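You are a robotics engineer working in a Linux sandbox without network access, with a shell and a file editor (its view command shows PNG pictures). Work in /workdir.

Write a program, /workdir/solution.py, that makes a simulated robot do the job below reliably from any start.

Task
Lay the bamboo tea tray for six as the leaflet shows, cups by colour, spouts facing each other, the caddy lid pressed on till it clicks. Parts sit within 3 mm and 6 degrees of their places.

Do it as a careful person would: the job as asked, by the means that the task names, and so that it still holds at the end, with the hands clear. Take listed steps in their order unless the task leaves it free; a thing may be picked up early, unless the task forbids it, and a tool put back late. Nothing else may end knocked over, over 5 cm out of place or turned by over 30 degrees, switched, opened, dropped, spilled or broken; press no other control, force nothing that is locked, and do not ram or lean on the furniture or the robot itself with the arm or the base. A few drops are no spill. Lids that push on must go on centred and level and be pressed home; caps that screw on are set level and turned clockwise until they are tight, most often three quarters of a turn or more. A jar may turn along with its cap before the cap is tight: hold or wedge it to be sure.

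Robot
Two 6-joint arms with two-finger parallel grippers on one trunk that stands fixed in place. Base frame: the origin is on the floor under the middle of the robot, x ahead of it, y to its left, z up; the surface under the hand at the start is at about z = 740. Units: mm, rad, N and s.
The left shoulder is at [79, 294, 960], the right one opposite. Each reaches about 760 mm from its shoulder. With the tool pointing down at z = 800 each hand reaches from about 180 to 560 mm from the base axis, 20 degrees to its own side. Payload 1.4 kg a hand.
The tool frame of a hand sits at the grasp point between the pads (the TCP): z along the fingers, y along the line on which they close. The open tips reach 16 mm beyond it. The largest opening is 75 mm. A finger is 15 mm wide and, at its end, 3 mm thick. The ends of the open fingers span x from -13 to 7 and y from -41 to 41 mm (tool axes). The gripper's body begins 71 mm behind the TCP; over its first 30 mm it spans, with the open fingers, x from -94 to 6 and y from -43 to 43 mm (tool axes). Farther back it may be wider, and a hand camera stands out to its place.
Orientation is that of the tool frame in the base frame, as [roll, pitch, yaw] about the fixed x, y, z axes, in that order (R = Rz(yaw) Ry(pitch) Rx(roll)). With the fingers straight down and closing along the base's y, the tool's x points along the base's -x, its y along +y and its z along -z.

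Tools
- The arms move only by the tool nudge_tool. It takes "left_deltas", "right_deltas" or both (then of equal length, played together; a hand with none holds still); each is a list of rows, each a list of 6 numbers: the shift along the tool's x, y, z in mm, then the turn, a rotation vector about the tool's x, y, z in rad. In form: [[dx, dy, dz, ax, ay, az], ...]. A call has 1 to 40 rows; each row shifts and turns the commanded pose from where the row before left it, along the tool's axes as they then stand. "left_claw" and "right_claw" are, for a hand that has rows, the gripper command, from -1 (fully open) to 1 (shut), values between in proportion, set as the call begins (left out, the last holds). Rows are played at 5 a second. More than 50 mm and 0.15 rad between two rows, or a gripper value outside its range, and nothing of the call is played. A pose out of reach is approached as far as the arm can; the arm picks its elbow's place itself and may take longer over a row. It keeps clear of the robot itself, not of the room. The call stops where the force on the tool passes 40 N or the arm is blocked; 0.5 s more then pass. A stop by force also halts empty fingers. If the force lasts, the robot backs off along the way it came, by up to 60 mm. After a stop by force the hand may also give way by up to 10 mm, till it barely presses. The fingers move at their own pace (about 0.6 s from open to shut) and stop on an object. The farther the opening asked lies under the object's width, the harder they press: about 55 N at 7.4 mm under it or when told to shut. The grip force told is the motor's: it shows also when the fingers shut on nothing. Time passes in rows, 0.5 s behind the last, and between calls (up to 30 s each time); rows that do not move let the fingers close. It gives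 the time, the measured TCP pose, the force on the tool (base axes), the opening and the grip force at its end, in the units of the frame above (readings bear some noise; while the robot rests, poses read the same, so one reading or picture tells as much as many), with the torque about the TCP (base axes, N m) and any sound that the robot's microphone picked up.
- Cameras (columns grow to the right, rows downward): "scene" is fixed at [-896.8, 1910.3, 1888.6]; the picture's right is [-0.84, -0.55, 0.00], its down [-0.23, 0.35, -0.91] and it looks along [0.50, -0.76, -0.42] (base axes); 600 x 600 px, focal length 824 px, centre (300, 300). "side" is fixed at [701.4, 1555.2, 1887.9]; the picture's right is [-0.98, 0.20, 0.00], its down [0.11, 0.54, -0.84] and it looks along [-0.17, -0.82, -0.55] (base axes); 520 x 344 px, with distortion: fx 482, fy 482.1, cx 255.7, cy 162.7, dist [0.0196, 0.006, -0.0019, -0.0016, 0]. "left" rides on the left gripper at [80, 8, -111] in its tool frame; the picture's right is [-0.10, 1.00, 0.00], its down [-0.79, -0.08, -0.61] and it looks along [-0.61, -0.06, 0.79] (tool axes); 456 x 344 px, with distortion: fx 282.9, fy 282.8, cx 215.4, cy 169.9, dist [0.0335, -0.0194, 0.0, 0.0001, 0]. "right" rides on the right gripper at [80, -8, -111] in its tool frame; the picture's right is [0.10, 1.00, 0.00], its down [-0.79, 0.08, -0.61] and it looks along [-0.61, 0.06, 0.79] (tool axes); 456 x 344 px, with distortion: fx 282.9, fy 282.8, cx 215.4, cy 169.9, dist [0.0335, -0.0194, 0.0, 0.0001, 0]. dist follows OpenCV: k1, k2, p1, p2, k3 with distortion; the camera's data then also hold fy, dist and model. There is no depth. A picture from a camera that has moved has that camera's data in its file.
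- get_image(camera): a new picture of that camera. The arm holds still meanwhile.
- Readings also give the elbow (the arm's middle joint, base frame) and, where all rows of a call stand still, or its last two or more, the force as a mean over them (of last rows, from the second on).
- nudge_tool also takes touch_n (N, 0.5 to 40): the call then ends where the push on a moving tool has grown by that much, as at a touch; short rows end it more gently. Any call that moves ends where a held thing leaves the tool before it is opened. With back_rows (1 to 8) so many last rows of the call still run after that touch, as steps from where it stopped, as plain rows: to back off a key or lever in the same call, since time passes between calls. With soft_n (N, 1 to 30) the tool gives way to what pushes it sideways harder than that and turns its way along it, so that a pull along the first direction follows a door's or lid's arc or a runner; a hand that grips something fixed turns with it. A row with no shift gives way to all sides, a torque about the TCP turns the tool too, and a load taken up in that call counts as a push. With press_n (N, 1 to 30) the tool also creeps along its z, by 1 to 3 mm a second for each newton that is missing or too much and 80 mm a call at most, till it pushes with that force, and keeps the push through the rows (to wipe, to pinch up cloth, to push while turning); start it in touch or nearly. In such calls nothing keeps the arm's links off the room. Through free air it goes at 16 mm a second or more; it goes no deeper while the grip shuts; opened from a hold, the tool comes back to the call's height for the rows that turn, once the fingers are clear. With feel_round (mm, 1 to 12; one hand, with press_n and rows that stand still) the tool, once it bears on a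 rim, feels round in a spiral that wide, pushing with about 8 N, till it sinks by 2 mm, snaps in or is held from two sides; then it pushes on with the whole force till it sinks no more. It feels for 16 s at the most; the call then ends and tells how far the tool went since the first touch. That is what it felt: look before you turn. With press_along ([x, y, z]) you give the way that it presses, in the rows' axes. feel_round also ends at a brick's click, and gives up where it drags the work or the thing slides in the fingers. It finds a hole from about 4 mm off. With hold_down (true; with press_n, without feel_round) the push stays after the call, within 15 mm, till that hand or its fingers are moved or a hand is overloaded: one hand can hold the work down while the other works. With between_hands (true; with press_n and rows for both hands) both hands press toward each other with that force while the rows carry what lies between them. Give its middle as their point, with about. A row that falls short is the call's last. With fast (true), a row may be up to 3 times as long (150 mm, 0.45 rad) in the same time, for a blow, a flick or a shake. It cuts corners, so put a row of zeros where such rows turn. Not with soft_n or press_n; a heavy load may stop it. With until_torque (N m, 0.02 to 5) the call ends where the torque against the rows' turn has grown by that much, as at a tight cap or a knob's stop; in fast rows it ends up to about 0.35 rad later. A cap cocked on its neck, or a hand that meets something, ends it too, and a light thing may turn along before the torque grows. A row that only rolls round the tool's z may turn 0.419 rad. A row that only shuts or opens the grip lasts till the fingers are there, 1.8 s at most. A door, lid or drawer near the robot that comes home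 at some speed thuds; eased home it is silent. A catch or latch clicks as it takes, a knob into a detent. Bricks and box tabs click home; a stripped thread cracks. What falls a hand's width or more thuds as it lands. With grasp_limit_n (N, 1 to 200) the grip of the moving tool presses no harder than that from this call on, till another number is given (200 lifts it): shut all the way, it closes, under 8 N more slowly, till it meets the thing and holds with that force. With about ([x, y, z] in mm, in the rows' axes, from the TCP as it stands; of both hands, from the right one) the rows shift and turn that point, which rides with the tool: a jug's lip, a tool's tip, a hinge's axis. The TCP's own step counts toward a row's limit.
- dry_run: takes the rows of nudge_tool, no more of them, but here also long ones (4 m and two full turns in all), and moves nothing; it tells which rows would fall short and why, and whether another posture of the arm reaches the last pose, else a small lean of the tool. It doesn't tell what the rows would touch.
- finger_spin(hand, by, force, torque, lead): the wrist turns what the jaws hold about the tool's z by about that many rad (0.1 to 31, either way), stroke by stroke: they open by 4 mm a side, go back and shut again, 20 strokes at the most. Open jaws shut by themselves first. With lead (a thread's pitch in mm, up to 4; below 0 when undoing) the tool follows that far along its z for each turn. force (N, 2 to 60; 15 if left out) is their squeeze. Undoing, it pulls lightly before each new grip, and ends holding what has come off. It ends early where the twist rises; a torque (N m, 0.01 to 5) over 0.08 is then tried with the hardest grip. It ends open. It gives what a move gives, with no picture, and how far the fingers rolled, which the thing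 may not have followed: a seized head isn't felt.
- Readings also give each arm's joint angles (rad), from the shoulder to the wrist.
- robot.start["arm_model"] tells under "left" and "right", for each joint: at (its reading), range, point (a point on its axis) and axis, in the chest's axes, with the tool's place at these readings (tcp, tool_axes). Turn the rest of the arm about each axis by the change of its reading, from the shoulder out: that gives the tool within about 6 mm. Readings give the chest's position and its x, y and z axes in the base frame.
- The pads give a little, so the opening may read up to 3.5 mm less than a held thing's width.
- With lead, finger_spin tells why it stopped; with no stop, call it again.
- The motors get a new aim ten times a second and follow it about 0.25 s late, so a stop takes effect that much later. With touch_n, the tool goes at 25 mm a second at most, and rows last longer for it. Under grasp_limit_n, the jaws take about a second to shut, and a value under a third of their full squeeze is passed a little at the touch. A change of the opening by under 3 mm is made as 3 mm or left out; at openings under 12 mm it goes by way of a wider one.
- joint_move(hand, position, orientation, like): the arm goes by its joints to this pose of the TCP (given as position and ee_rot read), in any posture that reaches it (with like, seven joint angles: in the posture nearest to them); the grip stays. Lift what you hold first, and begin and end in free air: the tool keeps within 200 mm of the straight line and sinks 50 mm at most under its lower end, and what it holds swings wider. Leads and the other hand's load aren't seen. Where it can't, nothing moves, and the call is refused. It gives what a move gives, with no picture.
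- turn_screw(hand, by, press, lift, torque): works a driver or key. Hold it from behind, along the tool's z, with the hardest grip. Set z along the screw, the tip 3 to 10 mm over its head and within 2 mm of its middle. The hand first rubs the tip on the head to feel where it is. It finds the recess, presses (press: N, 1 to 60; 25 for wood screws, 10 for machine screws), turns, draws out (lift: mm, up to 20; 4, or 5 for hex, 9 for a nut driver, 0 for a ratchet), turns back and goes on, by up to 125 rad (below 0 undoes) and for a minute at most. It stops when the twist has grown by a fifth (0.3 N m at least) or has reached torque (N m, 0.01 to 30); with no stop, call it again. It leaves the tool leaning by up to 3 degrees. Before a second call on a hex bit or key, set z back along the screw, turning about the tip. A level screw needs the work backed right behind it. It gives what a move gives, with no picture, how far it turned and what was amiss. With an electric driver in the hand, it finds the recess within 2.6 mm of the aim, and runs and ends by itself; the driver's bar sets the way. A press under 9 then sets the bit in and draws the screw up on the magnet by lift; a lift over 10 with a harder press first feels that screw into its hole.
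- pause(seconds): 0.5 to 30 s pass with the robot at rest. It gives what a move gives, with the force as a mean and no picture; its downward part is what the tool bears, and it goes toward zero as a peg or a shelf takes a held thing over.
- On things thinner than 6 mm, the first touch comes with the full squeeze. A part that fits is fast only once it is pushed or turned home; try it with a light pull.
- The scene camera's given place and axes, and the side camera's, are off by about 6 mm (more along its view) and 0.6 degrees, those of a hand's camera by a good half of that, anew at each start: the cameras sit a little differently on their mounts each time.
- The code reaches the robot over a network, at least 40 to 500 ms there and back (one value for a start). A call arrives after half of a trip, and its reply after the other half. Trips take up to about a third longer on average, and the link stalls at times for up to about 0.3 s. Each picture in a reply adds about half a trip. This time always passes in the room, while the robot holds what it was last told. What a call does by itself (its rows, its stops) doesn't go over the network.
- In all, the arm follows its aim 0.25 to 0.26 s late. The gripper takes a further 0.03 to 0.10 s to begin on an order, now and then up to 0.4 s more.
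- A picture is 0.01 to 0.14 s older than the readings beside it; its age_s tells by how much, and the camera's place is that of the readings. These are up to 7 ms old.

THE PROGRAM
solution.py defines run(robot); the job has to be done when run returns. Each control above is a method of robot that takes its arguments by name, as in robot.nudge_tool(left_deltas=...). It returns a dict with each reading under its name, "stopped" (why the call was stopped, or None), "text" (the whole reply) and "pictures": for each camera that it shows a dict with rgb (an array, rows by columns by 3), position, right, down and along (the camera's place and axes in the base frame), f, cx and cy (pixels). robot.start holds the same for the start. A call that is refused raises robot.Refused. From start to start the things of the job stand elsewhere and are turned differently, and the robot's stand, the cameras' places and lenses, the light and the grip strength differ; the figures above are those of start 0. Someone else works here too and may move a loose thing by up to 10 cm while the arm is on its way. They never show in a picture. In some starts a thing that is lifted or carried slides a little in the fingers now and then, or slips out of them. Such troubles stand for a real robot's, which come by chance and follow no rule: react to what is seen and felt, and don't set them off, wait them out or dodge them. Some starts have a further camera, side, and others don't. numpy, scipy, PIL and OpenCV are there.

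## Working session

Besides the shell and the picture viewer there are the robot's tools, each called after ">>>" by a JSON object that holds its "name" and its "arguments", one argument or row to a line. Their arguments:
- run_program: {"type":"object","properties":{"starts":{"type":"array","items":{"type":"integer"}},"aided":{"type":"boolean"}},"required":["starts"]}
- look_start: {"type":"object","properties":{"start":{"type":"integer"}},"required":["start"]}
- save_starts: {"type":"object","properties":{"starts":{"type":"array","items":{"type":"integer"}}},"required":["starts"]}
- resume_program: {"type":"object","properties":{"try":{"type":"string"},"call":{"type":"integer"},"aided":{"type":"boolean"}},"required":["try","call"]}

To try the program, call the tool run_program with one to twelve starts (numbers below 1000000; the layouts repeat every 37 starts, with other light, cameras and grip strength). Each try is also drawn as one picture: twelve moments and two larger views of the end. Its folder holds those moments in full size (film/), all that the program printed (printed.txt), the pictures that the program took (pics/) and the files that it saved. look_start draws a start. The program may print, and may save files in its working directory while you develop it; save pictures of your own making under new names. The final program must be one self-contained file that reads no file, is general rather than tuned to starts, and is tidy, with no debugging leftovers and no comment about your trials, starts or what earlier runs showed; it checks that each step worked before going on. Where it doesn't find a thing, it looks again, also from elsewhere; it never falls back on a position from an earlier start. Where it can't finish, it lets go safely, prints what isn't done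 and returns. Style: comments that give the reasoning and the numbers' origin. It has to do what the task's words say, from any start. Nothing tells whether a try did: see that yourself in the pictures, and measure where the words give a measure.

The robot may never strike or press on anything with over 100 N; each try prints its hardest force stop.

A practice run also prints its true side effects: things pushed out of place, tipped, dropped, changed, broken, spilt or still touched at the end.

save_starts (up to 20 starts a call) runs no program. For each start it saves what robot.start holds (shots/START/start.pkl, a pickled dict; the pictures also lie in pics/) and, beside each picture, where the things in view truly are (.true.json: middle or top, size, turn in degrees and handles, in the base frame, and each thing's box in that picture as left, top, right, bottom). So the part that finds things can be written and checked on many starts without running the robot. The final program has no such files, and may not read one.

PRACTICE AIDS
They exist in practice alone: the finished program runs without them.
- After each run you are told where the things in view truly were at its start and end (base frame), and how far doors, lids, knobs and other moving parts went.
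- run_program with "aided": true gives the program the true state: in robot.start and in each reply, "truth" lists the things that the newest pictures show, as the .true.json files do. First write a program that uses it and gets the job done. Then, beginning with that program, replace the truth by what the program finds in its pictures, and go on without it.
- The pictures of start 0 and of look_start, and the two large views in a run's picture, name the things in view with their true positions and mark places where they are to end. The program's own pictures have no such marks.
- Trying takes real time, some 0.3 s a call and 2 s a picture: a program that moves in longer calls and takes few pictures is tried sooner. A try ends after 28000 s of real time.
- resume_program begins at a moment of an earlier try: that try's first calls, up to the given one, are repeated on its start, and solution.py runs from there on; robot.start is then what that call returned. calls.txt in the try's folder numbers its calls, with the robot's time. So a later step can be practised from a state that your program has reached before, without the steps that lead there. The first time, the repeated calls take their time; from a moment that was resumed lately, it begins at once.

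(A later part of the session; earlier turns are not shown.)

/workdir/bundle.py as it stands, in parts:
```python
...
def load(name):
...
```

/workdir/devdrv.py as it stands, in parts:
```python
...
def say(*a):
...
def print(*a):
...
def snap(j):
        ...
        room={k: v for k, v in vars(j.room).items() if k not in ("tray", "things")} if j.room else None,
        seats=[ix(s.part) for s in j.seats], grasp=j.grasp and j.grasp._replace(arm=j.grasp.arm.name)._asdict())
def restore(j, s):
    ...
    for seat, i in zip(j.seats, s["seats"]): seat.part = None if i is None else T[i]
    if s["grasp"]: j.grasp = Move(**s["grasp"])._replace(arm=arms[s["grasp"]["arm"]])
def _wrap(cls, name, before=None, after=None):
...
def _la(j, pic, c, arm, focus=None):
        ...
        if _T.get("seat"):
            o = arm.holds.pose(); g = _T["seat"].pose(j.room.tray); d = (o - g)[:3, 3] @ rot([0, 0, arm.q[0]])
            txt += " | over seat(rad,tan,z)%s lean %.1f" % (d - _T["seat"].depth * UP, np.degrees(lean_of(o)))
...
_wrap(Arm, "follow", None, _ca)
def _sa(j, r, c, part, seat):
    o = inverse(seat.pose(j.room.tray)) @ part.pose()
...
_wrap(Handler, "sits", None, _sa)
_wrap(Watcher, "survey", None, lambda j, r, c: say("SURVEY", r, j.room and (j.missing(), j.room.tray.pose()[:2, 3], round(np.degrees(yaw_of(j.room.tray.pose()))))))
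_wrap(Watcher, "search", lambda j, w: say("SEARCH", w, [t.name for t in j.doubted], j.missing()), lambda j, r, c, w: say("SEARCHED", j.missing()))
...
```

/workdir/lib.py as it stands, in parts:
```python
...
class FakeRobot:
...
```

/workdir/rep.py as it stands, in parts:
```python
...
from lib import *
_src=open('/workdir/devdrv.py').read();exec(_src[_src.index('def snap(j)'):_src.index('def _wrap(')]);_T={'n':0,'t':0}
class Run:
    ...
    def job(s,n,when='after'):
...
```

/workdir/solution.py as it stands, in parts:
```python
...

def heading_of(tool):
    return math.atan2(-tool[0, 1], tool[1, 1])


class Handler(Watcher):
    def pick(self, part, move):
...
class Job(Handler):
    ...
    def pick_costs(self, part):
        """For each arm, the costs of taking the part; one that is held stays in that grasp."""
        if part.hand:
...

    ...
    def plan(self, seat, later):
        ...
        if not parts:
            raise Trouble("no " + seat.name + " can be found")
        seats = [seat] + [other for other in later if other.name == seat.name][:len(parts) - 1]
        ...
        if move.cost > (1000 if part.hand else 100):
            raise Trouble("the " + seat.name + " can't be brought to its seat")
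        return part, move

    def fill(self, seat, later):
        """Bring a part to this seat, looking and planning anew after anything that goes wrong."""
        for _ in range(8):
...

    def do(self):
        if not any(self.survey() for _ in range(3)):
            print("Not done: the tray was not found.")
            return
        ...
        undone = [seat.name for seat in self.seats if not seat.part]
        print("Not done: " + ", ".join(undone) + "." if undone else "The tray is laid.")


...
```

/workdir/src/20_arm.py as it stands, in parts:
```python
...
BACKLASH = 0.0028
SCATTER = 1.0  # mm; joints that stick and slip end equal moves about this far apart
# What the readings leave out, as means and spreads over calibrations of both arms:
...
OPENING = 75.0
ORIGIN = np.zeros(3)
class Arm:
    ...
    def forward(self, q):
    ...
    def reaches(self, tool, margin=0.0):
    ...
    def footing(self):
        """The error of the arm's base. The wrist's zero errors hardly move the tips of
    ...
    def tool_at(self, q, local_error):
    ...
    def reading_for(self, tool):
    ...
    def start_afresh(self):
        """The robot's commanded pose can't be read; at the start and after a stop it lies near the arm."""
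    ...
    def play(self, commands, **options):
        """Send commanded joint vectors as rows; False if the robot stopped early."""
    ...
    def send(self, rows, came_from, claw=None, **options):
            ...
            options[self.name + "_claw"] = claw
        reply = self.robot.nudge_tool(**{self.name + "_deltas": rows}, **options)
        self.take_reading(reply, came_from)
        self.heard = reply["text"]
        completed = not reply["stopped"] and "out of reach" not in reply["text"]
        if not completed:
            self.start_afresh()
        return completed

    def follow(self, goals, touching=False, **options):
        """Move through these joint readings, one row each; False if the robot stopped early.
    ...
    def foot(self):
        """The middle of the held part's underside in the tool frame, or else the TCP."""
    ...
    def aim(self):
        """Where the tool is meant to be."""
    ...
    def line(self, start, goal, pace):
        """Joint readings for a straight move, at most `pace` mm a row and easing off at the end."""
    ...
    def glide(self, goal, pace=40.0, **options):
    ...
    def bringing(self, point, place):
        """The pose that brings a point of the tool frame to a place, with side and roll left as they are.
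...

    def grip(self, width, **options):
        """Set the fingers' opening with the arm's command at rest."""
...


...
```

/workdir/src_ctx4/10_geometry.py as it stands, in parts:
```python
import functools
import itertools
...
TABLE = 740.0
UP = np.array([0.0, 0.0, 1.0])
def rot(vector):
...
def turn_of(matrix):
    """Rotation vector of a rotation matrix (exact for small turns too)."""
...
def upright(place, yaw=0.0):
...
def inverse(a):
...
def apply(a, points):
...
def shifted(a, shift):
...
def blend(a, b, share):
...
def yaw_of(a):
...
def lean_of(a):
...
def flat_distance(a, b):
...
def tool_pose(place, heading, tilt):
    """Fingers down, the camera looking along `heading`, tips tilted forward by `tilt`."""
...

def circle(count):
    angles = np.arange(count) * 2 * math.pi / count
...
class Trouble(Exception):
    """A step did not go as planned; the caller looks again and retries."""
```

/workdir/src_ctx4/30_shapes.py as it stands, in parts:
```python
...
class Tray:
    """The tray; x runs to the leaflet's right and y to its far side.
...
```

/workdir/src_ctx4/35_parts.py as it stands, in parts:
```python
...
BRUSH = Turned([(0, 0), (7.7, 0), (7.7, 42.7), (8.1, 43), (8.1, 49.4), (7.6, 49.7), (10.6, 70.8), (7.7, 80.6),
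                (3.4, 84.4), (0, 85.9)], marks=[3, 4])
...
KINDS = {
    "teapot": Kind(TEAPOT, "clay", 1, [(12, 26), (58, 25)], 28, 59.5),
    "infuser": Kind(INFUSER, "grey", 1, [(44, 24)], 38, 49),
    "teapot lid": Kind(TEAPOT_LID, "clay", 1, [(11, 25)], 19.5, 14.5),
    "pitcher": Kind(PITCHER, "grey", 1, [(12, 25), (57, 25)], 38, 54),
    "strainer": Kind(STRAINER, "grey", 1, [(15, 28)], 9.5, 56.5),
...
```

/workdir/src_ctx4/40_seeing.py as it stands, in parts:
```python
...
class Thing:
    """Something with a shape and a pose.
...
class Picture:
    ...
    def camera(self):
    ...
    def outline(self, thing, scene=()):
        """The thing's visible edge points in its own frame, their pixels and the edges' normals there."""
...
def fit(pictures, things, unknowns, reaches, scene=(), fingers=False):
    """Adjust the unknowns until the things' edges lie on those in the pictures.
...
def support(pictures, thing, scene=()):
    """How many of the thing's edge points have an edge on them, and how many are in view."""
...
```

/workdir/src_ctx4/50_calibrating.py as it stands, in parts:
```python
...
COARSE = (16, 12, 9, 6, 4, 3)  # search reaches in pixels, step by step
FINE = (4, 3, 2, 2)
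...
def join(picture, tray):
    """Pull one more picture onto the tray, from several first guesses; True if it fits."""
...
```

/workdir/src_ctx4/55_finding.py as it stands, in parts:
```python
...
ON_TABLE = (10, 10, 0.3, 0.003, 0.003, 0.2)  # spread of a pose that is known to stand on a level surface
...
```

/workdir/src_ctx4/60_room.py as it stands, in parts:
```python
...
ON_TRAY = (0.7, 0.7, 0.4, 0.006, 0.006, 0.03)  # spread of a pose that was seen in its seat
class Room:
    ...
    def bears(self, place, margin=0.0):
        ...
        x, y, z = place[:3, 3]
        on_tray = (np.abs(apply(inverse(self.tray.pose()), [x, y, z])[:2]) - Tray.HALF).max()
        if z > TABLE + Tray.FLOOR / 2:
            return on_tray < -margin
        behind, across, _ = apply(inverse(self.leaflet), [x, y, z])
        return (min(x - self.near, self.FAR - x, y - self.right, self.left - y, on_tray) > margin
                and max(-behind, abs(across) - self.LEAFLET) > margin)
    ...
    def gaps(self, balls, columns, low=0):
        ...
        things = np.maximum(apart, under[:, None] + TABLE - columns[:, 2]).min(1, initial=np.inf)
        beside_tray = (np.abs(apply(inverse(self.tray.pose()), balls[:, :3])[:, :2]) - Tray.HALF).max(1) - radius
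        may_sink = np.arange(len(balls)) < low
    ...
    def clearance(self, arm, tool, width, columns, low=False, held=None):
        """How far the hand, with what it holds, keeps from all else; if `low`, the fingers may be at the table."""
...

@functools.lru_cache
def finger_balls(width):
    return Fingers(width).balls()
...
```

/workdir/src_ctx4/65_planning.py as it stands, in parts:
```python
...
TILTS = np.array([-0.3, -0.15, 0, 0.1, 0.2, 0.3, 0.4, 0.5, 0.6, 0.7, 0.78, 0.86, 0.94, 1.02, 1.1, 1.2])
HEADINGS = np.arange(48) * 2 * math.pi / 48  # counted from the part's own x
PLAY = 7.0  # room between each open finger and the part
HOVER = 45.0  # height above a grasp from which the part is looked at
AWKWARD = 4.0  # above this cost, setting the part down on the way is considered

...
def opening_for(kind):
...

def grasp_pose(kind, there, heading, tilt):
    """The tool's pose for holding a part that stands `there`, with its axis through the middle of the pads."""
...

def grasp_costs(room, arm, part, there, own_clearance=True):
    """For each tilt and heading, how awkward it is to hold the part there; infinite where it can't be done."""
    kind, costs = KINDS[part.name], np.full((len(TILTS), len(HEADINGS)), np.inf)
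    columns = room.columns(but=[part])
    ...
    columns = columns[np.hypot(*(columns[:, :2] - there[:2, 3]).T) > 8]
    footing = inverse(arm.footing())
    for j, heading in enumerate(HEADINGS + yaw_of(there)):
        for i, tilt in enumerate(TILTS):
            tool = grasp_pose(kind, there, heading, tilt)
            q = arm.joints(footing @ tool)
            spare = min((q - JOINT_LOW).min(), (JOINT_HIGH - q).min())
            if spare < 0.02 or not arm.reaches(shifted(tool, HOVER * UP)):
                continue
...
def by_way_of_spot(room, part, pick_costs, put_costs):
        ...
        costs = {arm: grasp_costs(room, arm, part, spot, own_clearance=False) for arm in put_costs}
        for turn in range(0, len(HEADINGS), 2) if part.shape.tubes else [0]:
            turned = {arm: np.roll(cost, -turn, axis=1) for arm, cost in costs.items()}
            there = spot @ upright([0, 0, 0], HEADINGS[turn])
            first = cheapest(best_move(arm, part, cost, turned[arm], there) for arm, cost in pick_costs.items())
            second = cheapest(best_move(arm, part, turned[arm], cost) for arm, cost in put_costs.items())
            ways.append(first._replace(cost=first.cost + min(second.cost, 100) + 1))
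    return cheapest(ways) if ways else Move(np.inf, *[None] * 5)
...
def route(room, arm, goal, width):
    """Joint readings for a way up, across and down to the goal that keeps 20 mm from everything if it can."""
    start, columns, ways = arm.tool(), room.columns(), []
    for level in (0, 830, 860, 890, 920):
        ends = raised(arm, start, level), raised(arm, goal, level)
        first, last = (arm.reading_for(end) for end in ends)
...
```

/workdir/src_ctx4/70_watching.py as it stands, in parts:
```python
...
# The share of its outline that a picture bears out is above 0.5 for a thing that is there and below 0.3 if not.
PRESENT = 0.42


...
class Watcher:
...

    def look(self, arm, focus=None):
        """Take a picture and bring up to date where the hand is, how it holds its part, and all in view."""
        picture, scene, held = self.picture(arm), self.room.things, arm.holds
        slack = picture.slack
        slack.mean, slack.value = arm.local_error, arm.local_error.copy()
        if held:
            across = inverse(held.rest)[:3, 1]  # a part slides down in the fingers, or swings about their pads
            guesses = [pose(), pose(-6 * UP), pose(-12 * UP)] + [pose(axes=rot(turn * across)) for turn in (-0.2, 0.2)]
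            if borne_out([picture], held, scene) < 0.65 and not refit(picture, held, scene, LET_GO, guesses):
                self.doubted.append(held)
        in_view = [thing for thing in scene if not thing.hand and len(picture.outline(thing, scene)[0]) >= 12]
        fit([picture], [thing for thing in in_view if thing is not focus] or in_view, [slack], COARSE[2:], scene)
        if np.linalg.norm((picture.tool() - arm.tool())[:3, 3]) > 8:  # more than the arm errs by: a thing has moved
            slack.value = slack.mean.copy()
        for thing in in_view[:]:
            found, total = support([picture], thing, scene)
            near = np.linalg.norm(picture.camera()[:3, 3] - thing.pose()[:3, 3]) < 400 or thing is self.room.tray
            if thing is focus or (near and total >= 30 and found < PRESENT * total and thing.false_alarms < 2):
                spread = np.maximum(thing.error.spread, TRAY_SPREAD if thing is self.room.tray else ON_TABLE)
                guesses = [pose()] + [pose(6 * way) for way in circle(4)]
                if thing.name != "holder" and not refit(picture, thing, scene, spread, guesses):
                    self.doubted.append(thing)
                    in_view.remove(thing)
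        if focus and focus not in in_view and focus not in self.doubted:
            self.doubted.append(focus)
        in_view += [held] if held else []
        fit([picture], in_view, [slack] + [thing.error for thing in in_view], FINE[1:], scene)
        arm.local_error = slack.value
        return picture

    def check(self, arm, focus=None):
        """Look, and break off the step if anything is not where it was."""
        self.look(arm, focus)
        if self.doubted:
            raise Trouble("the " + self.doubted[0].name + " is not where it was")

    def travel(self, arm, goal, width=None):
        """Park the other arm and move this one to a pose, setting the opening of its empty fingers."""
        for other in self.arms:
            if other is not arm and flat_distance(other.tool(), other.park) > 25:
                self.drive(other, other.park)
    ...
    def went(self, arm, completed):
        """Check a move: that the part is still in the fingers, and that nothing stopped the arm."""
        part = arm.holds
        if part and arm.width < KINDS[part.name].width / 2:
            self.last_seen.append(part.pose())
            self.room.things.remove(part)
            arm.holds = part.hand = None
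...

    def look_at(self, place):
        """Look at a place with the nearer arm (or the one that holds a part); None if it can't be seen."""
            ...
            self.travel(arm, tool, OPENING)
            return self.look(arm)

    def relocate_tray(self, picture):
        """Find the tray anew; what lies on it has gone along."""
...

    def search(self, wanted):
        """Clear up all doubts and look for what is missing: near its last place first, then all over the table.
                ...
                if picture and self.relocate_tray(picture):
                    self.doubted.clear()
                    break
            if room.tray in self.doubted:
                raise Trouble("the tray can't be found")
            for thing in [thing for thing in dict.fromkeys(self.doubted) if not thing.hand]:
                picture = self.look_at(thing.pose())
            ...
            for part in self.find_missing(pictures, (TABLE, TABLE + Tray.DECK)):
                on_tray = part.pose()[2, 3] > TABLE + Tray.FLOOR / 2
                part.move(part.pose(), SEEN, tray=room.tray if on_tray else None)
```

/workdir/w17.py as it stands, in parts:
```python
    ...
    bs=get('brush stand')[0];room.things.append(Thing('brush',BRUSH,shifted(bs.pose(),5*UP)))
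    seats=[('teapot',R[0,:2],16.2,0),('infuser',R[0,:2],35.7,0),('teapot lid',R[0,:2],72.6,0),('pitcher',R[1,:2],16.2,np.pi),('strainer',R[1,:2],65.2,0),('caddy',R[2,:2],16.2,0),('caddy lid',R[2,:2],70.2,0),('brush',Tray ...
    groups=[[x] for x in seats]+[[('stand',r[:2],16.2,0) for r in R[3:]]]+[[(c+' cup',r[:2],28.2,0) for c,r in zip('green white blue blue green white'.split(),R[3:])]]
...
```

```bash
cd /workdir
cat > src/80_handling.py <<'EOF'
# ---------------------------------------------------------------------------
# Handling: taking a part, setting it down or into its seat, pressing the caddy's lid home.
# ---------------------------------------------------------------------------

SQUEEZE = 25  # N; ample for the heaviest part, and gentle to the thin ones
OVERSHOOT = 2.5  # a part is lowered this much too far, which the soft arm turns into about 1 N
NEAR_ENOUGH = 2.4  # the task's 3 mm, less what a picture may err by
FINGERTIPS = np.array([2.0, 0.0, 16.6])


class Seat:
    """Where a part belongs: a place on the tray, or a height in the part of the seat `under` it.

    The part goes in by `depth` and has `play` to each side."""

    def __init__(self, name, place, depth, play, under=None, yaw=0.0):
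        self.name, self.rest, self.depth, self.play, self.under = name, upright(place, yaw), depth, play, under
        self.part = None

    def nominal(self, tray):
        return (self.under.nominal(tray) if self.under else tray.pose()) @ self.rest

    def pose(self, tray):
        return self.under.part.pose() @ self.rest if self.under and self.under.part else self.nominal(tray)

    def mouth(self, tray):
        """Where to aim the part's foot: off the middle by enough that errors don't add up in a stack."""
        there = self.pose(tray)
        back = (self.nominal(tray) - there)[:3, 3] * [1, 1, 0]
        length = np.linalg.norm(back) + 1e-9
        return shifted(there, self.depth * UP + back / length * np.clip(length + self.play - NEAR_ENOUGH, 0, self.play) / 2)


class Handler(Watcher):
    def __init__(self, robot):
        super().__init__(robot)
        self.grasp = None  # the move by which the held part was taken
        self.failed = []  # (part, move) of grasps that have not worked

    def give_up_grasp(self, part, reason):
        self.failed.append((part, self.grasp))
        raise Trouble(reason)

    def pick(self, part, move):
        arm, kind, planned, self.grasp = move.arm, KINDS[part.name], part.pose(), move
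        heading, tilt = HEADINGS[move.pick_heading] + yaw_of(planned), TILTS[move.tilt]
        grasp = grasp_pose(kind, planned, heading, tilt)
        self.travel(arm, raised(arm, grasp, grasp[2, 3] + hover_for(kind)), opening_for(kind))
        self.check(arm, part)
        if flat_distance(part.pose(), planned) > 6 or (part.shape.tubes and abs(yaw_of(inverse(planned) @ part.pose())) > 0.12):
            raise Trouble("the " + part.name + " has been moved")
        place = grasp_pose(kind, part.pose(), heading, tilt)[:3, 3]
        try:
            # Each stage corrects what the one before has missed by.
            for height, pace in ((hover_for(kind) - 18, 12), (9, 12), (0, 5)):
                self.went(arm, arm.glide(arm.bringing(ORIGIN, place + height * UP), pace))
                if height < 10 and np.linalg.norm(arm.tool()[:3, 3] - place - height * UP) > 6:
                    self.doubted.append(part)
                    self.give_up_grasp(part, "a finger has met something")
            arm.grip(0, grasp_limit_n=SQUEEZE)
            if abs(arm.width - kind.width) > 6:
                arm.grip(opening_for(kind))
                self.doubted.append(part)
                self.give_up_grasp(part, "the fingers have missed the " + part.name)
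            # Shutting has centred the part between the pads.
            tool, there = arm.tool(), part.pose()
            aside = (apply(there, UP * kind.tips) - tool[:3, 3]) @ tool[:3, 1]
            part.move(shifted(there, -aside * tool[:3, 1]), IN_HAND, hand=arm)
            arm.holds, part.false_alarms = part, 0
        finally:
            self.rise(arm)

    def rise(self, arm):
        """Lift the hand straight up, slowly at first."""
        start = arm.aim()
        top = raised(arm, start, start[2, 3] + HOVER)
        self.went(arm, arm.follow([arm.reading_for(blend(start, top, share))
                                   for share in (0.05, 0.14, 0.3, 0.52, 0.78, 0.95, 1)]))

    def holding_over(self, arm, there, heading):
        """The tool's pose that has the held part upright at `there`, and whether the wrist has to turn for it.

        A round part is turned for the tool's heading. The wrist is left at rest if the part leans by only a degree."""
        part = arm.holds
        grip = inverse(part.pose(np.eye(4)))
        tool = upright(there[:3, 3], yaw_of(there) if part.shape.tubes else heading - heading_of(grip)) @ grip
        turn = turn_of(arm.aim()[:3, :3] @ tool[:3, :3].T)
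        if math.hypot(turn[0], turn[1]) < 0.02 and abs(turn[2]) < (0.035 if part.shape.tubes else 0.07):
            return arm.bringing(arm.foot(), there[:3, 3])
        return tool

    def run_up(self, arm, tool):
        """A step of azimuth and elbow with which to begin the way down to this pose.

        Joints that would hardly move on that way stick where they happen to be. Taken back by this step first,
        they come in from a known side each time, and so follow even small corrections."""
        top, columns = arm.reading_for(shifted(tool, RUN_UP * UP)), self.room.columns()
        bend = (arm.reading_for(tool) - top)[2]
        more = math.copysign(max(0.03 - abs(bend), 0), bend)
        steps = [np.array([swing, 0, elbow, -elbow, 0, 0]) for elbow in (more, 0) for swing in (0.015, -0.015)]
        return max(steps, key=lambda step: min(6, self.room.clearance(
            arm, arm.tool_at(top - step, arm.local_error), arm.width, columns, held=arm.holds)))

    def bring_over(self, arm, goal, heading):
        """Carry the held part to above `goal()`, with a look from over all things and one from close by.

        Returns the run-up for the way down."""
        planned = self.holding_over(arm, goal(), heading)
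        self.travel(arm, raised(arm, planned, planned[2, 3] + max(SAFE_LEVEL - goal()[2, 3], 2 * RUN_UP)))
        self.check(arm)
        tool = self.holding_over(arm, goal(), heading)
        if np.linalg.norm(turn_of(planned[:3, :3].T @ tool[:3, :3])) > 0.12:
            raise Trouble("the " + arm.holds.name + " has swung in the fingers")
        step = self.run_up(arm, tool)
        self.went(arm, arm.glide(arm.tool_at(arm.reading_for(shifted(tool, RUN_UP * UP)) - step, arm.local_error), 15))
        self.check(arm)
        return step

    def dip(self, arm, tool, depth, step):
        """Come up if need be, and from a run-up go `depth` below this pose in one go: stops add scatter."""
        here, top = arm.aim(), shifted(tool, RUN_UP * UP)
        out = arm.line(here, shifted(here, max(tool[2, 3] + 10 - here[2, 3], 0) * UP), 9)
        first = arm.reading_for(top)
        down = arm.line(top, shifted(tool, -depth * UP), 6)
        self.went(arm, arm.follow(out + [first - step, first - step, first] + down, touching=True))

    def sink(self, arm, floor, lowest, rim):
        """Lower the held part on to `lowest` over the floor as long as it follows; returns its height.

        Until its foot is well below the `rim` the steps are short, in case it stands on that."""
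        height = arm.holds.pose()[2, 3] - floor
        for _ in range(6):
            if height < max(lowest, 0) + 1:
                break
            drop = min(height - lowest, 5 if height > rim - 2.5 else 20)
            self.went(arm, arm.glide(shifted(arm.aim(), -drop * UP), 5, touching=True))
            before, height = height, arm.holds.pose()[2, 3] - floor
            if before - height < 1:
                break
        return height

    def let_go(self, arm):
        part, arm.holds = arm.holds, None
        part.move(part.pose(), LET_GO)
        arm.grip(min(OPENING, arm.width + 12))
        self.rise(arm)

    def set_down(self, part, move):
        """Set the held part down on a free spot."""
        arm, heading, level = move.arm, HEADINGS[move.put_heading] + yaw_of(move.spot), move.spot[2, 3]
        step = self.bring_over(arm, lambda: move.spot, heading)
        self.dip(arm, self.holding_over(arm, move.spot, heading), OVERSHOOT, step)
        if self.sink(arm, level, -OVERSHOOT, 0) > 4:
            self.rise(arm)
            raise Trouble("something is in the way of the " + part.name)
        self.let_go(arm)
        there = part.pose()
        part.move(upright([*there[:2, 3], level], yaw_of(there)), SEEN, tray=self.room.tray if on_tray(there) else None)

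    def insert(self, part, move, seat):
        """Lower the held part into its seat and let go; where it meets the rim, it is lifted and aimed anew."""
        arm, tray = move.arm, self.room.tray
        heading = HEADINGS[move.put_heading] + yaw_of(seat.pose(tray))
        step = self.bring_over(arm, lambda: seat.mouth(tray), heading)
        lowest = max(-OVERSHOOT, seat.depth - KINDS[part.name].tips + 0.5)  # the fingertips stay above the rim
        for attempt in range(14):
            self.dip(arm, self.holding_over(arm, seat.mouth(tray), heading), min(seat.depth - lowest, 7), step)
            self.check(arm)
            there, floor = part.pose(), seat.pose(tray)[2, 3]
            miss = flat_distance(there, seat.pose(tray))
            enters = miss < seat.play + 0.2 or there[2, 3] < floor + seat.depth - 2.5
            near = max(miss, flat_distance(there, seat.nominal(tray))) < NEAR_ENOUGH + 0.1 * max(attempt - 5, 0)
            turned = part.shape.tubes and abs(yaw_of(inverse(seat.pose(tray)) @ there)) > 0.06
            if (enters and near and not turned
                    and self.sink(arm, floor, lowest, seat.depth) < max(lowest, 0) + min(seat.depth / 2, 5)):
                self.let_go(arm)
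                return part.move(upright([*part.pose()[:2, 3], floor], yaw_of(part.pose())), LET_GO, tray=tray)
        self.rise(arm)
        self.give_up_grasp(part, "the " + part.name + " does not go into its seat")

    def sits(self, arm, part, seat):
        """Look whether the part is down in its seat, within the task's 3 mm and 6 degrees.

        One picture hardly tells how far off a slim part is, so the test is whether
        it shows the part in the seat about as well as in the pose that fits best."""
        picture, tray = self.look(arm, part), self.room.tray
        if part in self.doubted:
            return False
        scene, there, place = [thing for thing in self.room.things if thing is not part], part.pose(), seat.pose(tray)
        seated = Thing(part.name, part.shape, upright(place[:3, 3], yaw_of(there)), (seat.play / 2,) * 2 + ON_TRAY[2:])
        fit([picture], [seated], [seated.error], (6,) + FINE, scene)
        if (borne_out([picture], seated, scene) < 0.8 * borne_out([picture], part, scene)
                or flat_distance(seated.pose(), place) > 2.9
                or (part.shape.tubes and abs(yaw_of(inverse(place) @ seated.pose())) > 0.085)):
            return False
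        part.move(upright([*seated.pose()[:2, 3], place[2, 3]], yaw_of(seated.pose())), ON_TRAY, tray=tray)
        return True

    def press(self, lid):
        """Push on the lid's middle with the shut fingertips, step by step harder; True if it has clicked."""
        costs = {arm: grasp_costs(self.room, arm, lid, lid.pose()) for arm in self.arms}
        move = cheapest(best_move(arm, lid, cost, cost) for arm, cost in costs.items())
        arm, heading = move.arm, HEADINGS[move.pick_heading] + yaw_of(lid.pose())

        def top(height):
            return apply(lid.pose(), lid.shape.height * UP) + height * UP

        self.travel(arm, tool_pose(top(30), heading, TILTS[move.tilt]) @ pose(-FINGERTIPS), 0)
        self.check(arm, lid)
        for _ in range(3):
            for height in (18, 6):
                self.went(arm, arm.glide(arm.bringing(FINGERTIPS, top(height)), 6))
            if np.linalg.norm((apply(arm.tool(), FINGERTIPS) - top(0))[:2]) < 2:
                break
        self.went(arm, arm.glide(arm.bringing(FINGERTIPS, top(-2)), 5, touching=True))
        clicked = False
        for force in range(4, 37, 4):  # push fits take up to 30 N, and the robot stops at 40
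            completed = arm.push(FINGERTIPS, force)
            if clicked or not completed:  # one step after the click, the lid is surely home
                break
            clicked = "snap" in arm.heard or "click" in arm.heard
        if completed:
            arm.push(FINGERTIPS, force / 2)
            arm.push(FINGERTIPS, 0)
        for _ in range(3):
            if apply(arm.tool(), FINGERTIPS)[2] < top(25)[2]:
                self.rise(arm)
        return clicked


EOF
python3 - <<'EOF'
import re
def sub(f,a,b,cnt=1):
    s=open(f).read();assert a in s,(f,a);open(f,'w').write(s.replace(a,b) if cnt==0 else s.replace(a,b,cnt))
f='src/80_handling.py'
sub(f,'''upright at `there`, and whether the wrist has to turn for it.
''','''upright at `there`.
''')
f='src/20_arm.py'
sub(f,'''SCATTER = 1.0''','''# N mm for a radian between command and joint, from the force read while pressing on something firm.
STIFFNESS = np.array([80, 80, 80, 10, 10, 10]) * 1000.0
SCATTER = 1.0''')
sub(f,'''    def grip(self, width, **options):''','''    def push(self, point, force):
        """Press straight down with a point of the tool frame that already touches.

        Each joint's command leads by its share of the load over its stiffness. A command
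        that only went down would push sideways too, as the wrist is far the softest."""
        heights = np.array([apply(self.forward(self.goal + 1e-4 * way), point)[2] for way in (0, *np.eye(6))])
        command = self.goal - force * (heights[1:] - heights[0]) / 1e-4 / STIFFNESS
        return self.play([command, command])

    def grip(self, width, **options):''')
sub(f,'''        reply = self.robot.nudge_tool(**{self.name + "_deltas": rows}, **options)
''','''        try:
            reply = self.robot.nudge_tool(**{self.name + "_deltas": rows}, **options)
        except self.robot.Refused:
            self.start_afresh()
            return False
''')
f='src/10_geometry.py'
sub(f,'''def circle(count):''','''def heading_of(tool):
    return math.atan2(-tool[0, 1], tool[1, 1])


def circle(count):''')
f='src/60_room.py'
sub(f,'''        on_tray = (np.abs''','''        beside_tray = (np.abs''')
sub(f,'''        if z > TABLE + Tray.FLOOR / 2:
            return on_tray < -margin''','''        if on_tray(place):
            return beside_tray < -margin''')
sub(f,'''self.left - y, on_tray) > margin''','''self.left - y, beside_tray) > margin''')
sub(f,'''@functools.lru_cache
def finger_balls''','''def on_tray(there):
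    return there[2, 3] > TABLE + Tray.FLOOR / 2


@functools.lru_cache
def finger_balls''')
f='src/65_planning.py'
sub(f,'''HOVER = 45.0  # height above a grasp from which the part is looked at
''','''HOVER = 45.0  # least height above a grasp from which the part is looked at
RUN_UP = 20.0  # height above a seat's mouth from which a part is lowered in one go
SAFE_LEVEL = TABLE + 108  # above the brush in its holder, and so above anything that may have been moved unseen
''')
sub(f,'''def grasp_pose(kind''','''def hover_for(kind):
    return max(HOVER, kind.shape.height - kind.tips + 15)


def grasp_pose(kind''')
sub(f,'''def grasp_costs(room, arm, part, there, own_clearance=True):
    """For each tilt and heading, how awkward it is to hold the part there; infinite where it can't be done."""
''','''def grasp_costs(room, arm, part, there, depth=0.0, own_clearance=True, as_held=False):
    """For each tilt and heading, how awkward it is to hold the part there, `depth` down in a seat.

    The cost is infinite where it can't be done. `as_held` keeps the part as it is in the fingers now."""
''')
sub(f,'''    footing = inverse(arm.footing())
    for j, heading in enumerate(HEADINGS + yaw_of(there)):
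        for i, tilt in enumerate(TILTS):
            tool = grasp_pose(kind, there, heading, tilt)
''','''    footing, lift = inverse(arm.footing()), max(hover_for(kind), depth + RUN_UP) * UP
    grip = inverse(part.pose(np.eye(4))) if as_held else None
    for j, heading in enumerate(HEADINGS + yaw_of(there)):
        for i, tilt in [(slice(None), math.acos(-grip[2, 2]))] if as_held else enumerate(TILTS):
            tool = upright(there[:3, 3], heading - heading_of(grip)) @ grip if as_held else grasp_pose(kind, there, heading, tilt)
''')
sub(f,'''not arm.reaches(shifted(tool, HOVER * UP))''','''not arm.reaches(shifted(tool, lift))''')
sub(f,'''        for turn in range(0, len(HEADINGS), 2) if part.shape.tubes else [0]:
            turned = {arm: np.roll(cost, -turn, axis=1) for arm, cost in costs.items()}
            there = spot @ upright([0, 0, 0], HEADINGS[turn])
            first = cheapest(best_move(arm, part, cost, turned[arm], there) for arm, cost in pick_costs.items())
            second = cheapest(best_move(arm, part, turned[arm], cost) for arm, cost in put_costs.items())
''','''        down = {part.hand: grasp_costs(room, part.hand, part, spot, own_clearance=False, as_held=True)} if part.hand else costs
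        for turn in range(0, len(HEADINGS), 2) if part.shape.tubes else [0]:
            there = spot @ upright([0, 0, 0], HEADINGS[turn])
            first = cheapest(best_move(arm, part, cost, np.roll(down[arm], -turn, axis=1), there)
                             for arm, cost in pick_costs.items())
            second = cheapest(best_move(arm, part, np.roll(costs[arm], -turn, axis=1), cost)
                              for arm, cost in put_costs.items())
''')
sub(f,'''    start, columns, ways = arm.tool(), room.columns(), []
    for level in (0, 830, 860, 890, 920):
''','''    start, columns, ways = arm.aim(), room.columns(), []
    safe = SAFE_LEVEL + max(17, start[2, 3] - apply(start, arm.foot())[2])
    for level in [safe, safe + 25, safe + 50] + [0] * (flat_distance(start, goal) < 30):
''')
f='src/70_watching.py'
s=open(f).read()
a=s.index('    def look(self, arm, focus=None):');b=s.index('    def travel(self')
s=s[:a]+'''    def look(self, arm, focus=None):
        """Take a picture and bring up to date where the hand is, how it holds its part, and all in view.

        Only the `focus` is followed if it has moved by more than a few mm; other things are then put in doubt."""
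        picture, scene, held = self.picture(arm), self.room.things, arm.holds
        slack, verdicts = picture.slack, {}
        slack.value = arm.local_error.copy()
        if held:
            across = inverse(held.rest)[:3, 1]  # a part slides down in the fingers, or swings about their pads
            guesses = [pose(), pose(-6 * UP), pose(-12 * UP)] + [pose(axes=rot(turn * across)) for turn in (-0.2, 0.2)]
            verdicts[held] = borne_out([picture], held, scene) > 0.65 or refit(picture, held, scene, LET_GO, guesses)
        in_view = [thing for thing in scene if not thing.hand and len(picture.outline(thing, scene)[0]) >= 12]
        fit([picture], [thing for thing in in_view if thing is not focus] or in_view, [slack], COARSE[2:], scene)
        if np.linalg.norm((picture.tool() - arm.tool())[:3, 3]) > 8:  # more than the arm errs by: a thing has moved
            slack.value = arm.local_error.copy()
        if focus:
            guesses = [pose()] + [pose(6 * way) for way in circle(4)]
            verdicts[focus] = refit(picture, focus, scene, np.maximum(focus.error.spread, ON_TABLE), guesses)
        in_view = [thing for thing in in_view + [held] if thing and verdicts.get(thing, True)]
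        before = {thing: thing.error.value.copy() for thing in in_view}
        fit([picture], in_view, [slack] + [thing.error for thing in in_view], FINE, scene)
        arm.local_error = slack.value
        for thing in in_view:
            found, total = support([picture], thing, scene)
            near = np.linalg.norm(picture.camera()[:3, 3] - thing.pose()[:3, 3]) < 400 or thing is self.room.tray
            if found < ABSENT * total:
                thing.error.value = before[thing]
            if near and total >= 40 and not ABSENT * total < found < PRESENT * total:
                verdicts.setdefault(thing, found > PRESENT * total)
        self.doubted = [thing for thing in self.doubted if thing not in verdicts]
        self.doubted += [thing for thing, there in verdicts.items() if not there and (thing.false_alarms < 2 or thing is focus)]
        return picture

    def check(self, arm, focus=None):
        """Look, and break off the step if anything that matters to it is not where it was."""
        self.look(arm, focus)
        for thing in self.doubted:
            if not arm.holds or thing.hand or thing.tray or thing is self.room.tray:
                raise Trouble("the " + thing.name + " is not where it was")

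'''+s[b:]
s=s.replace('''PRESENT = 0.42
''','''PRESENT, ABSENT = 0.42, 0.33
''')
s=s.replace('''        part = arm.holds
        if part and arm.width <''','''        part = arm.holds
        if part and not completed:
            arm.grip(0)  # gives empty fingers the time to shut
        if part and arm.width <''')
s=s.replace('''    def look_at(self, place):''','''    def look_at(self, place, focus=None):''')
s=s.replace('''            return self.look(arm)

''','''            return self.look(arm, focus)

''')
a=s.index('            for thing in [thing for thing in dict.fromkeys(self.doubted)');b=s.index('        self.doubted.clear()\n        places')
s=s[:a]+'''            for thing in [thing for thing in dict.fromkeys(self.doubted) if thing in room.things[2:]]:
                views = [] if thing.hand else self.look_for(thing)
                if room.tray in self.doubted:
                    break
                if views and thing in self.doubted:
                    pictures += views
                    self.last_seen.append(thing.pose())
                    room.things.remove(thing)
                thing.false_alarms += 1
                self.doubted = [other for other in self.doubted if other is not thing]
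'''+s[b:]
s=s.replace('''    def search(self, wanted):''','''    def look_for(self, thing):
        """Look at a thing in doubt, a second time from aside if it doesn't show; returns the pictures."""
        pictures = []
        for offset in np.vstack([np.zeros(3), 60 * circle(4)]):
            if thing in self.doubted and self.room.tray not in self.doubted and len(pictures) < 2:
                picture = self.look_at(shifted(thing.pose(), offset), thing)
                pictures += [picture] if picture else []
        return pictures

    def search(self, wanted):''')
s=s.replace('''                on_tray = part.pose()[2, 3] > TABLE + Tray.FLOOR / 2
                part.move(part.pose(), SEEN, tray=room.tray if on_tray else None)
''','''                part.move(part.pose(), SEEN, tray=room.tray if on_tray(part.pose()) else None)


''')
open(f,'w').write(s)
EOF
tail -5 src/65_planning.py | cat -A | tail -3 | cut -c1-80; grep -l "by_way_of_spot\|best_move" w*.py x*.py u*.py
```

```text
    up = arm.line(start, ends[0], 30) if ends[0] is not start else []$
    down = arm.line(ends[1], goal, 30) if ends[1] is not goal else []$
    return up + across + down$
w17.py
```

```bash
cd /workdir && printf '\n\n' >> src/65_planning.py && cat > src/90_job.py <<'EOF'
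# ---------------------------------------------------------------------------
# The job, in the leaflet's order.
# ---------------------------------------------------------------------------

LID_TRAVEL = 1.5  # the caddy's lid rests this much higher until it has clicked


def leaflet_steps():
    """The seats, step by step. Heights, depths and plays follow from the parts' shapes."""
    sunk = Tray.DECK - Tray.FLOOR
    recesses = [(x, y, Tray.FLOOR) for x, y, _ in Tray.RECESSES]
    teapot = Seat("teapot", recesses[0], sunk, 2.2)
    infuser = Seat("infuser", 19.5 * UP, 42.4, 2.0, teapot)
    teapot_lid = Seat("teapot lid", 36.9 * UP, 7.4, 2.1, infuser)
    pitcher = Seat("pitcher", recesses[1], sunk, 1.9, yaw=math.pi)  # its spout faces the teapot's
    strainer = Seat("strainer", 49 * UP, 9, 2.0, pitcher)
    caddy = Seat("caddy", recesses[2], sunk, 1.45)
    caddy_lid = Seat("caddy lid", (54 + LID_TRAVEL) * UP, 9.8 - LID_TRAVEL, 1.0, caddy)
    brush = Seat("brush", (*Tray.HOLDER, Tray.FLOOR), 21.1, 0.85)
    stands = [Seat("stand", recess, sunk, 1.75) for recess in recesses[3:]]
    colours = "green", "white", "blue", "blue", "green", "white"  # the middle row, then the near one, from the left
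    cups = [Seat(colour + " cup", 12 * UP, 4, 2.3, stand) for colour, stand in zip(colours, stands)]
    return [[teapot], [infuser], [teapot_lid], [pitcher], [strainer], [caddy], [caddy_lid], [brush], stands, cups]


class Job(Handler):
    def __init__(self, robot):
        super().__init__(robot)
        self.steps = leaflet_steps()
        self.seats = [seat for step in self.steps for seat in step]
        self.clicked = False

    def pick_costs(self, part):
        """For each arm, the costs of taking the part; one that is held stays in that grasp."""
        if part.hand:
            costs = np.full((len(TILTS), len(HEADINGS)), np.inf)
            costs[self.grasp.tilt, self.grasp.pick_heading] = 0
            return {part.hand: costs}
        costs = {arm: grasp_costs(self.room, arm, part, part.pose()) for arm in self.arms}
        for move in [move for other, move in self.failed if other is part]:
            costs[move.arm] += 1.5 * (np.cos(HEADINGS - HEADINGS[move.pick_heading]) > 0.9)
        return costs

    def put_costs(self, seat):
        part, there = Thing(seat.name, KINDS[seat.name].shape), seat.pose(self.room.tray)
        return {arm: grasp_costs(self.room, arm, part, there, seat.depth) for arm in self.arms}

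    def plan(self, seat, later):
        """A part for this seat and its move, such that the step's later seats can be served too."""
        seated = [other.part for other in self.seats]
        parts = [thing for thing in self.room.things if thing.name == seat.name and thing not in seated]
        if not parts:
            raise Trouble("no " + seat.name + " can be found")
        parts = [part for part in parts if part.hand] or parts
        seats = [seat] + [other for other in later if other.name == seat.name and not other.part][:len(parts) - 1]
        picks, puts = {part: self.pick_costs(part) for part in parts}, {one: self.put_costs(one) for one in seats}
        moves = {(part, one): cheapest(best_move(arm, part, costs, puts[one][arm]) for arm, costs in picks[part].items())
                 for part in parts for one in seats}
        part = min(itertools.permutations(parts, len(seats)),
                   key=lambda order: sum(min(moves[pair].cost, 2 * AWKWARD) for pair in zip(order, seats)))[0]
        move = moves[part, seat]
        if part.hand:
            as_held = grasp_costs(self.room, part.hand, part, seat.pose(self.room.tray), seat.depth, as_held=True)
            failed = any(grasp is self.grasp for _, grasp in self.failed)
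            move = best_move(part.hand, part, picks[part][part.hand], as_held + (np.inf if failed else 0))
        if move.cost > AWKWARD:
            move = cheapest([move, by_way_of_spot(self.room, part, picks[part], puts[seat])])
        if move.cost > (1000 if part.hand else 100):
            raise Trouble("the " + seat.name + " can't be brought to its seat")
        return part, move

    def catch_up(self, wanted):
        """Look for what has gone or is in doubt, and note which seats that leaves empty."""
        if self.doubted or self.last_seen or set(wanted) & set(self.missing()):
            self.search(wanted)
        for seat in self.seats:
            if seat.part and (seat.part not in self.room.things
                              or flat_distance(seat.part.pose(), seat.pose(self.room.tray)) > 4):
                seat.part = None

    def fill(self, seat, later):
        """Bring a part to this seat, looking and planning anew after anything that goes wrong."""
        for _ in range(10):
            try:
                self.catch_up([seat.name])
                if seat.under and not seat.under.part:
                    break
                part, move = self.plan(seat, later)
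                if not part.hand:
                    self.pick(part, move)
                if move.spot is not None:
                    self.set_down(part, move)
                    continue
                self.insert(part, move, seat)
                if self.sits(move.arm, part, seat):
                    seat.part = part
                    return
                print("The " + part.name + " does not sit; trying again.")
            except Trouble as trouble:
                print(f"Trying again, as {trouble}.")
        self.empty_hands()

    def close_caddy(self, lid):
        for _ in range(3):
            try:
                self.catch_up([])
                if self.clicked or lid not in self.room.things:
                    return
                if self.press(lid):
                    self.clicked = True
                    lid.move(shifted(lid.pose(), -LID_TRAVEL * UP), ON_TRAY, tray=self.room.tray)
            except Trouble as trouble:
                print(f"Trying again, as {trouble}.")

    def empty_hands(self):
        """Set down what a hand still holds: on a free spot, or failing that on whatever is under it."""
        for arm in self.arms:
            for _ in range(3):
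                try:
                    if arm.holds:
                        self.doubted.clear()
                        move = by_way_of_spot(self.room, arm.holds, self.pick_costs(arm.holds), {})
                        if move.cost < np.inf:
                            self.set_down(arm.holds, move)
                except Trouble as trouble:
                    print(f"Trying again, as {trouble}.")
            if arm.holds:
                part = arm.holds
                arm.glide(shifted(arm.aim(), (TABLE - part.pose()[2, 3]) * UP), 5, touching=True, touch_n=8)
                self.let_go(arm)
                self.doubted.append(part)

    def inspect(self):
        """Look the tray over, quarter by quarter."""
        for x, y in ((-80, 70), (-60, -60), (60, -60), (80, 70)):
            self.look_at(self.room.tray.pose() @ pose([x, y, 0]))
        self.catch_up([])

    def undone(self):
        return [seat.name for seat in self.seats if not seat.part] + ["the caddy lid's click"] * (not self.clicked)

    def do(self):
        if not any(self.survey() for _ in range(3)):
            print("Not done: the tray was not found.")
            return
        for _ in range(2):
            for step in self.steps:
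                for number, seat in enumerate(step):
                    if not seat.part:
                        self.fill(seat, step[number + 1:])
                    if seat.part and seat.name == "caddy lid":
                        self.close_caddy(seat.part)
            with contextlib.suppress(Trouble):
                self.inspect()
            if not self.undone():
                break
        for arm in self.arms:
            with contextlib.suppress(Trouble):
                self.drive(arm, arm.park)
        print("Not done: " + ", ".join(self.undone()) + "." if self.undone() else "The tray is laid.")


def run(robot):
    Job(robot).do()
EOF
python3 - <<'EOF'
def sub(f,a,b):
    s=open(f).read();assert a in s,(f,a);open(f,'w').write(s.replace(a,b,1))
sub('src/10_geometry.py','import functools','import contextlib\nimport functools')
f='src/65_planning.py'
sub(f,'''            second = cheapest(best_move(arm, part, np.roll(costs[arm], -turn, axis=1), cost)
                              for arm, cost in put_costs.items())
            ways.append(first._replace(cost=first.cost + min(second.cost, 100) + 1))''','''            onward = [best_move(arm, part, np.roll(costs[arm], -turn, axis=1), cost).cost for arm, cost in put_costs.items()]
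            ways.append(first._replace(cost=first.cost + min(onward + [100]) + 1))''')
f='devdrv.py'
s=open(f).read()
a=s.index('def _sa(');b=s.index('_wrap(Watcher, "survey"')
s=s[:a]+'''def _sa(j, r, c, arm, part, seat):
    o = inverse(seat.pose(j.room.tray)) @ part.pose()
    say("SITS", part.name, r, o[:3, 3], "nominal %.1f" % flat_distance(part.pose(), seat.nominal(j.room.tray)), "lean %.1f" % np.degrees(lean_of(o)), "yaw %.1f" % np.degrees(yaw_of(o)) if part.shape.tubes else "", "dips", _T.get("dips"))
_wrap(Handler, "sits", None, _sa)
_wrap(Handler, "dip", lambda j, *a: _T.update(dips=_T.get("dips", 0) + 1))
_wrap(Handler, "bring_over", lambda j, *a: _T.update(dips=0), lambda j, r, c, *a: say("  run-up", 1000 * r[[0, 2]], "q", 100 * a[0].q))
_wrap(Handler, "sink", None, lambda j, r, c, *a: say("  sink %.1f" % r))
_wrap(Arm, "push", None, lambda a, r, c, p, f: say("  push", f, a.force))
_wrap(Handler, "press", None, lambda j, r, c, *a: say("PRESS", r))
'''+s[b:]
s=s.replace('_T["seat"].pose(j.room.tray); d =','_T["seat"].pose(j.room.tray); d =')
s=s.replace('''seats=[ix(s.part) for s in j.seats],''','''clicked=j.clicked, seats=[ix(s.part) for s in j.seats],''')
s=s.replace('''    if s["grasp"]: j.grasp''','''    j.clicked = s.get("clicked", False)
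    if s["grasp"]: j.grasp''')
open(f,'w').write(s)
EOF
cat w17.py
```

```text
from bundle import *
F=pickle.load(open(f'found{sys.argv[1]}.pkl','rb'));arms=mkarms()
R=Tray.RECESSES
for s,room in F.items():
    t0=time.time();T=room.tray.pose();get=lambda n:[t for t in room.things if t.name==n]
    bs=get('brush stand')[0];room.things.append(Thing('brush',BRUSH,shifted(bs.pose(),5*UP)))
    seats=[('teapot',R[0,:2],16.2,0),('infuser',R[0,:2],35.7,0),('teapot lid',R[0,:2],72.6,0),('pitcher',R[1,:2],16.2,np.pi),('strainer',R[1,:2],65.2,0),('caddy',R[2,:2],16.2,0),('caddy lid',R[2,:2],70.2,0),('brush',Tray.HOLDER,16.2,0)]
    groups=[[x] for x in seats]+[[('stand',r[:2],16.2,0) for r in R[3:]]]+[[(c+' cup',r[:2],28.2,0) for c,r in zip('green white blue blue green white'.split(),R[3:])]]
    out=[];placed=set()
    for g in groups:
        while g:
            parts=[t for t in room.things if t.name in[x[0] for x in g] and t not in placed]
            if len(parts)<len(g): break
            goals=[T@upright([*x[1],x[2]],x[3]) for x in g]
            pk={(a,p):grasp_costs(room,a,p,p.pose()) for a in arms.values() for p in parts}
            pt={(a,i):grasp_costs(room,a,Thing(g[i][0],KINDS[g[i][0]].shape),goals[i]) for a in arms.values() for i in range(len(g))}
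            M={(i,p):min([best_move(a,p,p.pose(),pk[a,p],goals[i],pt[a,i]) for a in arms.values()],key=lambda m:m.cost) for i in range(len(g)) for p in parts if p.name==g[i][0]}
            perm=min(itertools.permutations(parts),key=lambda pm:sum(min(M[i,p].cost,8) if (i,p) in M else 1e3 for i,p in enumerate(pm)))
            p=perm[0];m=M[0,p]
            if m.cost==np.inf: out.append('\n    !!%s at %s yaw %.0f pick %s put %s\n'%(p.name,p.pose()[:2,3].round(),np.degrees(yaw_of(p.pose())),[TILTS[np.isfinite(pk[a,p].min(1))].tolist()[::max(1,np.isfinite(pk[a,p].min(1)).sum()-1)] for a in arms.values()],[TILTS[np.isfinite(pt[a,0].min(1))].tolist()[::max(1,np.isfinite(pt[a,0].min(1)).sum()-1)] for a in arms.values()]))
            else: out.append('%s:%s%.1f(%.1f)'%(p.name[:2]+p.name[-1],m.arm.name[0].upper(),m.tilt,m.cost))
            p.move(goals[0],ON_TRAY,tray=room.tray);placed.add(p);g.pop(0)
    print(s,T[:2,3].round(),'%.0f'%np.degrees(yaw_of(T)),' '.join(out),'%.0fs'%(time.time()-t0),flush=True)
```

```bash
cd /workdir && export OMP_NUM_THREADS=1 && cat > y2.py <<'EOF'
from rep import *
r=Run(sys.argv[1]);t0=time.time();k=0
for n in sorted(r.looks):
    if n>int(sys.argv[2]): break
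    if n in(550,565): continue
    j,a,p,f=r.job(n,'before');j2,a2,_,_=r.job(n)
    p=j.look(a,f);k+=1
    d=(inverse(j.room.tray.pose())@a.tool()-inverse(j2.room.tray.pose())@a2.tool())[:3,3]
    if j.doubted or np.linalg.norm(d)>1.0: print(n,[t.name for t in j.doubted],d,support([p],j.room.tray,j.room.things))
print(k,time.time()-t0)
EOF
cat > y3.py <<'EOF'
from bundle import *
F=pickle.load(open(f'found{sys.argv[1]}.pkl','rb'))
for s,room in F.items():
    t0=time.time();j=Job(FakeRobot());j.room=room;get=lambda n:[t for t in room.things if t.name==n]
    bs=get('brush stand')[0];room.things.append(Thing('brush',BRUSH,shifted(bs.pose(),5*UP)));out=[]
    for step in j.steps:
        for i,seat in enumerate(step):
            try:
                for _ in range(3):
                    p,m=j.plan(seat,step[i+1:])
                    if m.spot is not None or m.cost>2.5: out.append('%s:%s%.1f(%.1f)%s'%(p.name,m.arm.name[0].upper(),TILTS[m.tilt],m.cost,'' if m.spot is None else 'via'))
                    if m.spot is None: break
                    p.move(m.spot,SEEN)
                p.move(seat.pose(room.tray),ON_TRAY,tray=room.tray);seat.part=p
            except Trouble as e: out.append('!!'+str(e))
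    T=room.tray.pose();print(s,T[:2,3].round(),'%.0f'%np.degrees(yaw_of(T)),' '.join(out),'%.0fs'%(time.time()-t0),flush=True)
EOF
(python3 y2.py 012_start0 610 > o0.txt 2>&1; python3 y3.py 0 >> o0.txt 2>&1) & (python3 y2.py 012_start1 307 > o1.txt 2>&1; python3 y3.py 1 >> o1.txt 2>&1); wait; cat o0.txt o1.txt
```

```text
254 [] [ 0.21 -0.71  1.4 ] (np.float64(48.82021287964138), 72)
358 ['white cup'] [0.25 4.53 0.38] (np.float64(40.34325148885376), 78)
381 [] [-2.34 -0.29 -0.79] (np.float64(83.95410134931177), 134)
482 ['caddy'] [-0.06  0.12  0.06] (np.float64(56.76437774705694), 82)
543 [] [ 1.33 13.62 -0.07] (np.float64(17.05023151594094), 38)
567 [] [-0.17 -6.17  0.35] (np.float64(29.60526131713516), 63)
156 69.5818920135498
2 [452. -16.] -89 stand:L0.7(2.5) 30s
6 [ 459. -114.] -91 caddy lid:R0.7(2.6) brush:L0.4(2.1)via 31s
12 [475. -55.] -90 teapot lid:L0.9(7.8) pitcher:R0.7(6.1)via caddy lid:R0.7(2.8) brush:L0.8(3.6) 24s
16 [459. -26.] -0 caddy:R0.7(2.8) caddy lid:R0.7(2.9) stand:L0.8(4.2) stand:L0.7(3.1) white cup:R0.7(2.7) 21s
20 [443.  -6.] -94 pitcher:R-0.3(3.2) 25s
66 [] [ 1.   -1.44  1.07] (np.float64(65.47223569105778), 76)
147 ['stand'] [-0.08 -0.08 -0.02] (np.float64(0.522488535544707), 5)
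171 ['caddy'] [-0.   -0.01  0.01] (np.float64(97.00857046055457), 114)
173 ['caddy'] [-0.02  0.04 -0.03] (np.float64(99.92334374573187), 121)
244 ['stand'] [ 0.03 -0.03 -0.02] (np.float64(183.04030583431512), 285)
77 30.56665277481079
1 [375. -55.] -90 teapot:L0.6(4.0)via 34s
5 [ 375. -105.] -90 brush:L0.7(2.7) !!no green cup can be found !!no white cup can be found 24s
11 [468. -11.] -91 teapot:L0.7(5.4)via pitcher:R0.1(2.7)via 37s
13 [348.   2.] -90  30s
17 [ 492. -109.] -89 teapot:L0.6(2.7) infuser:L0.6(2.5) caddy lid:R0.7(2.7) brush:L0.4(2.0)via stand:R0.9(4.7) 41s
21 [417. -10.] 171 teapot:L0.1(1.6)via teapot lid:L0.7(2.6) pitcher:R0.4(3.0) 18s
23 [440.  -1.] -91 teapot:L0.4(2.5) pitcher:R-0.3(2.8) 28s
```

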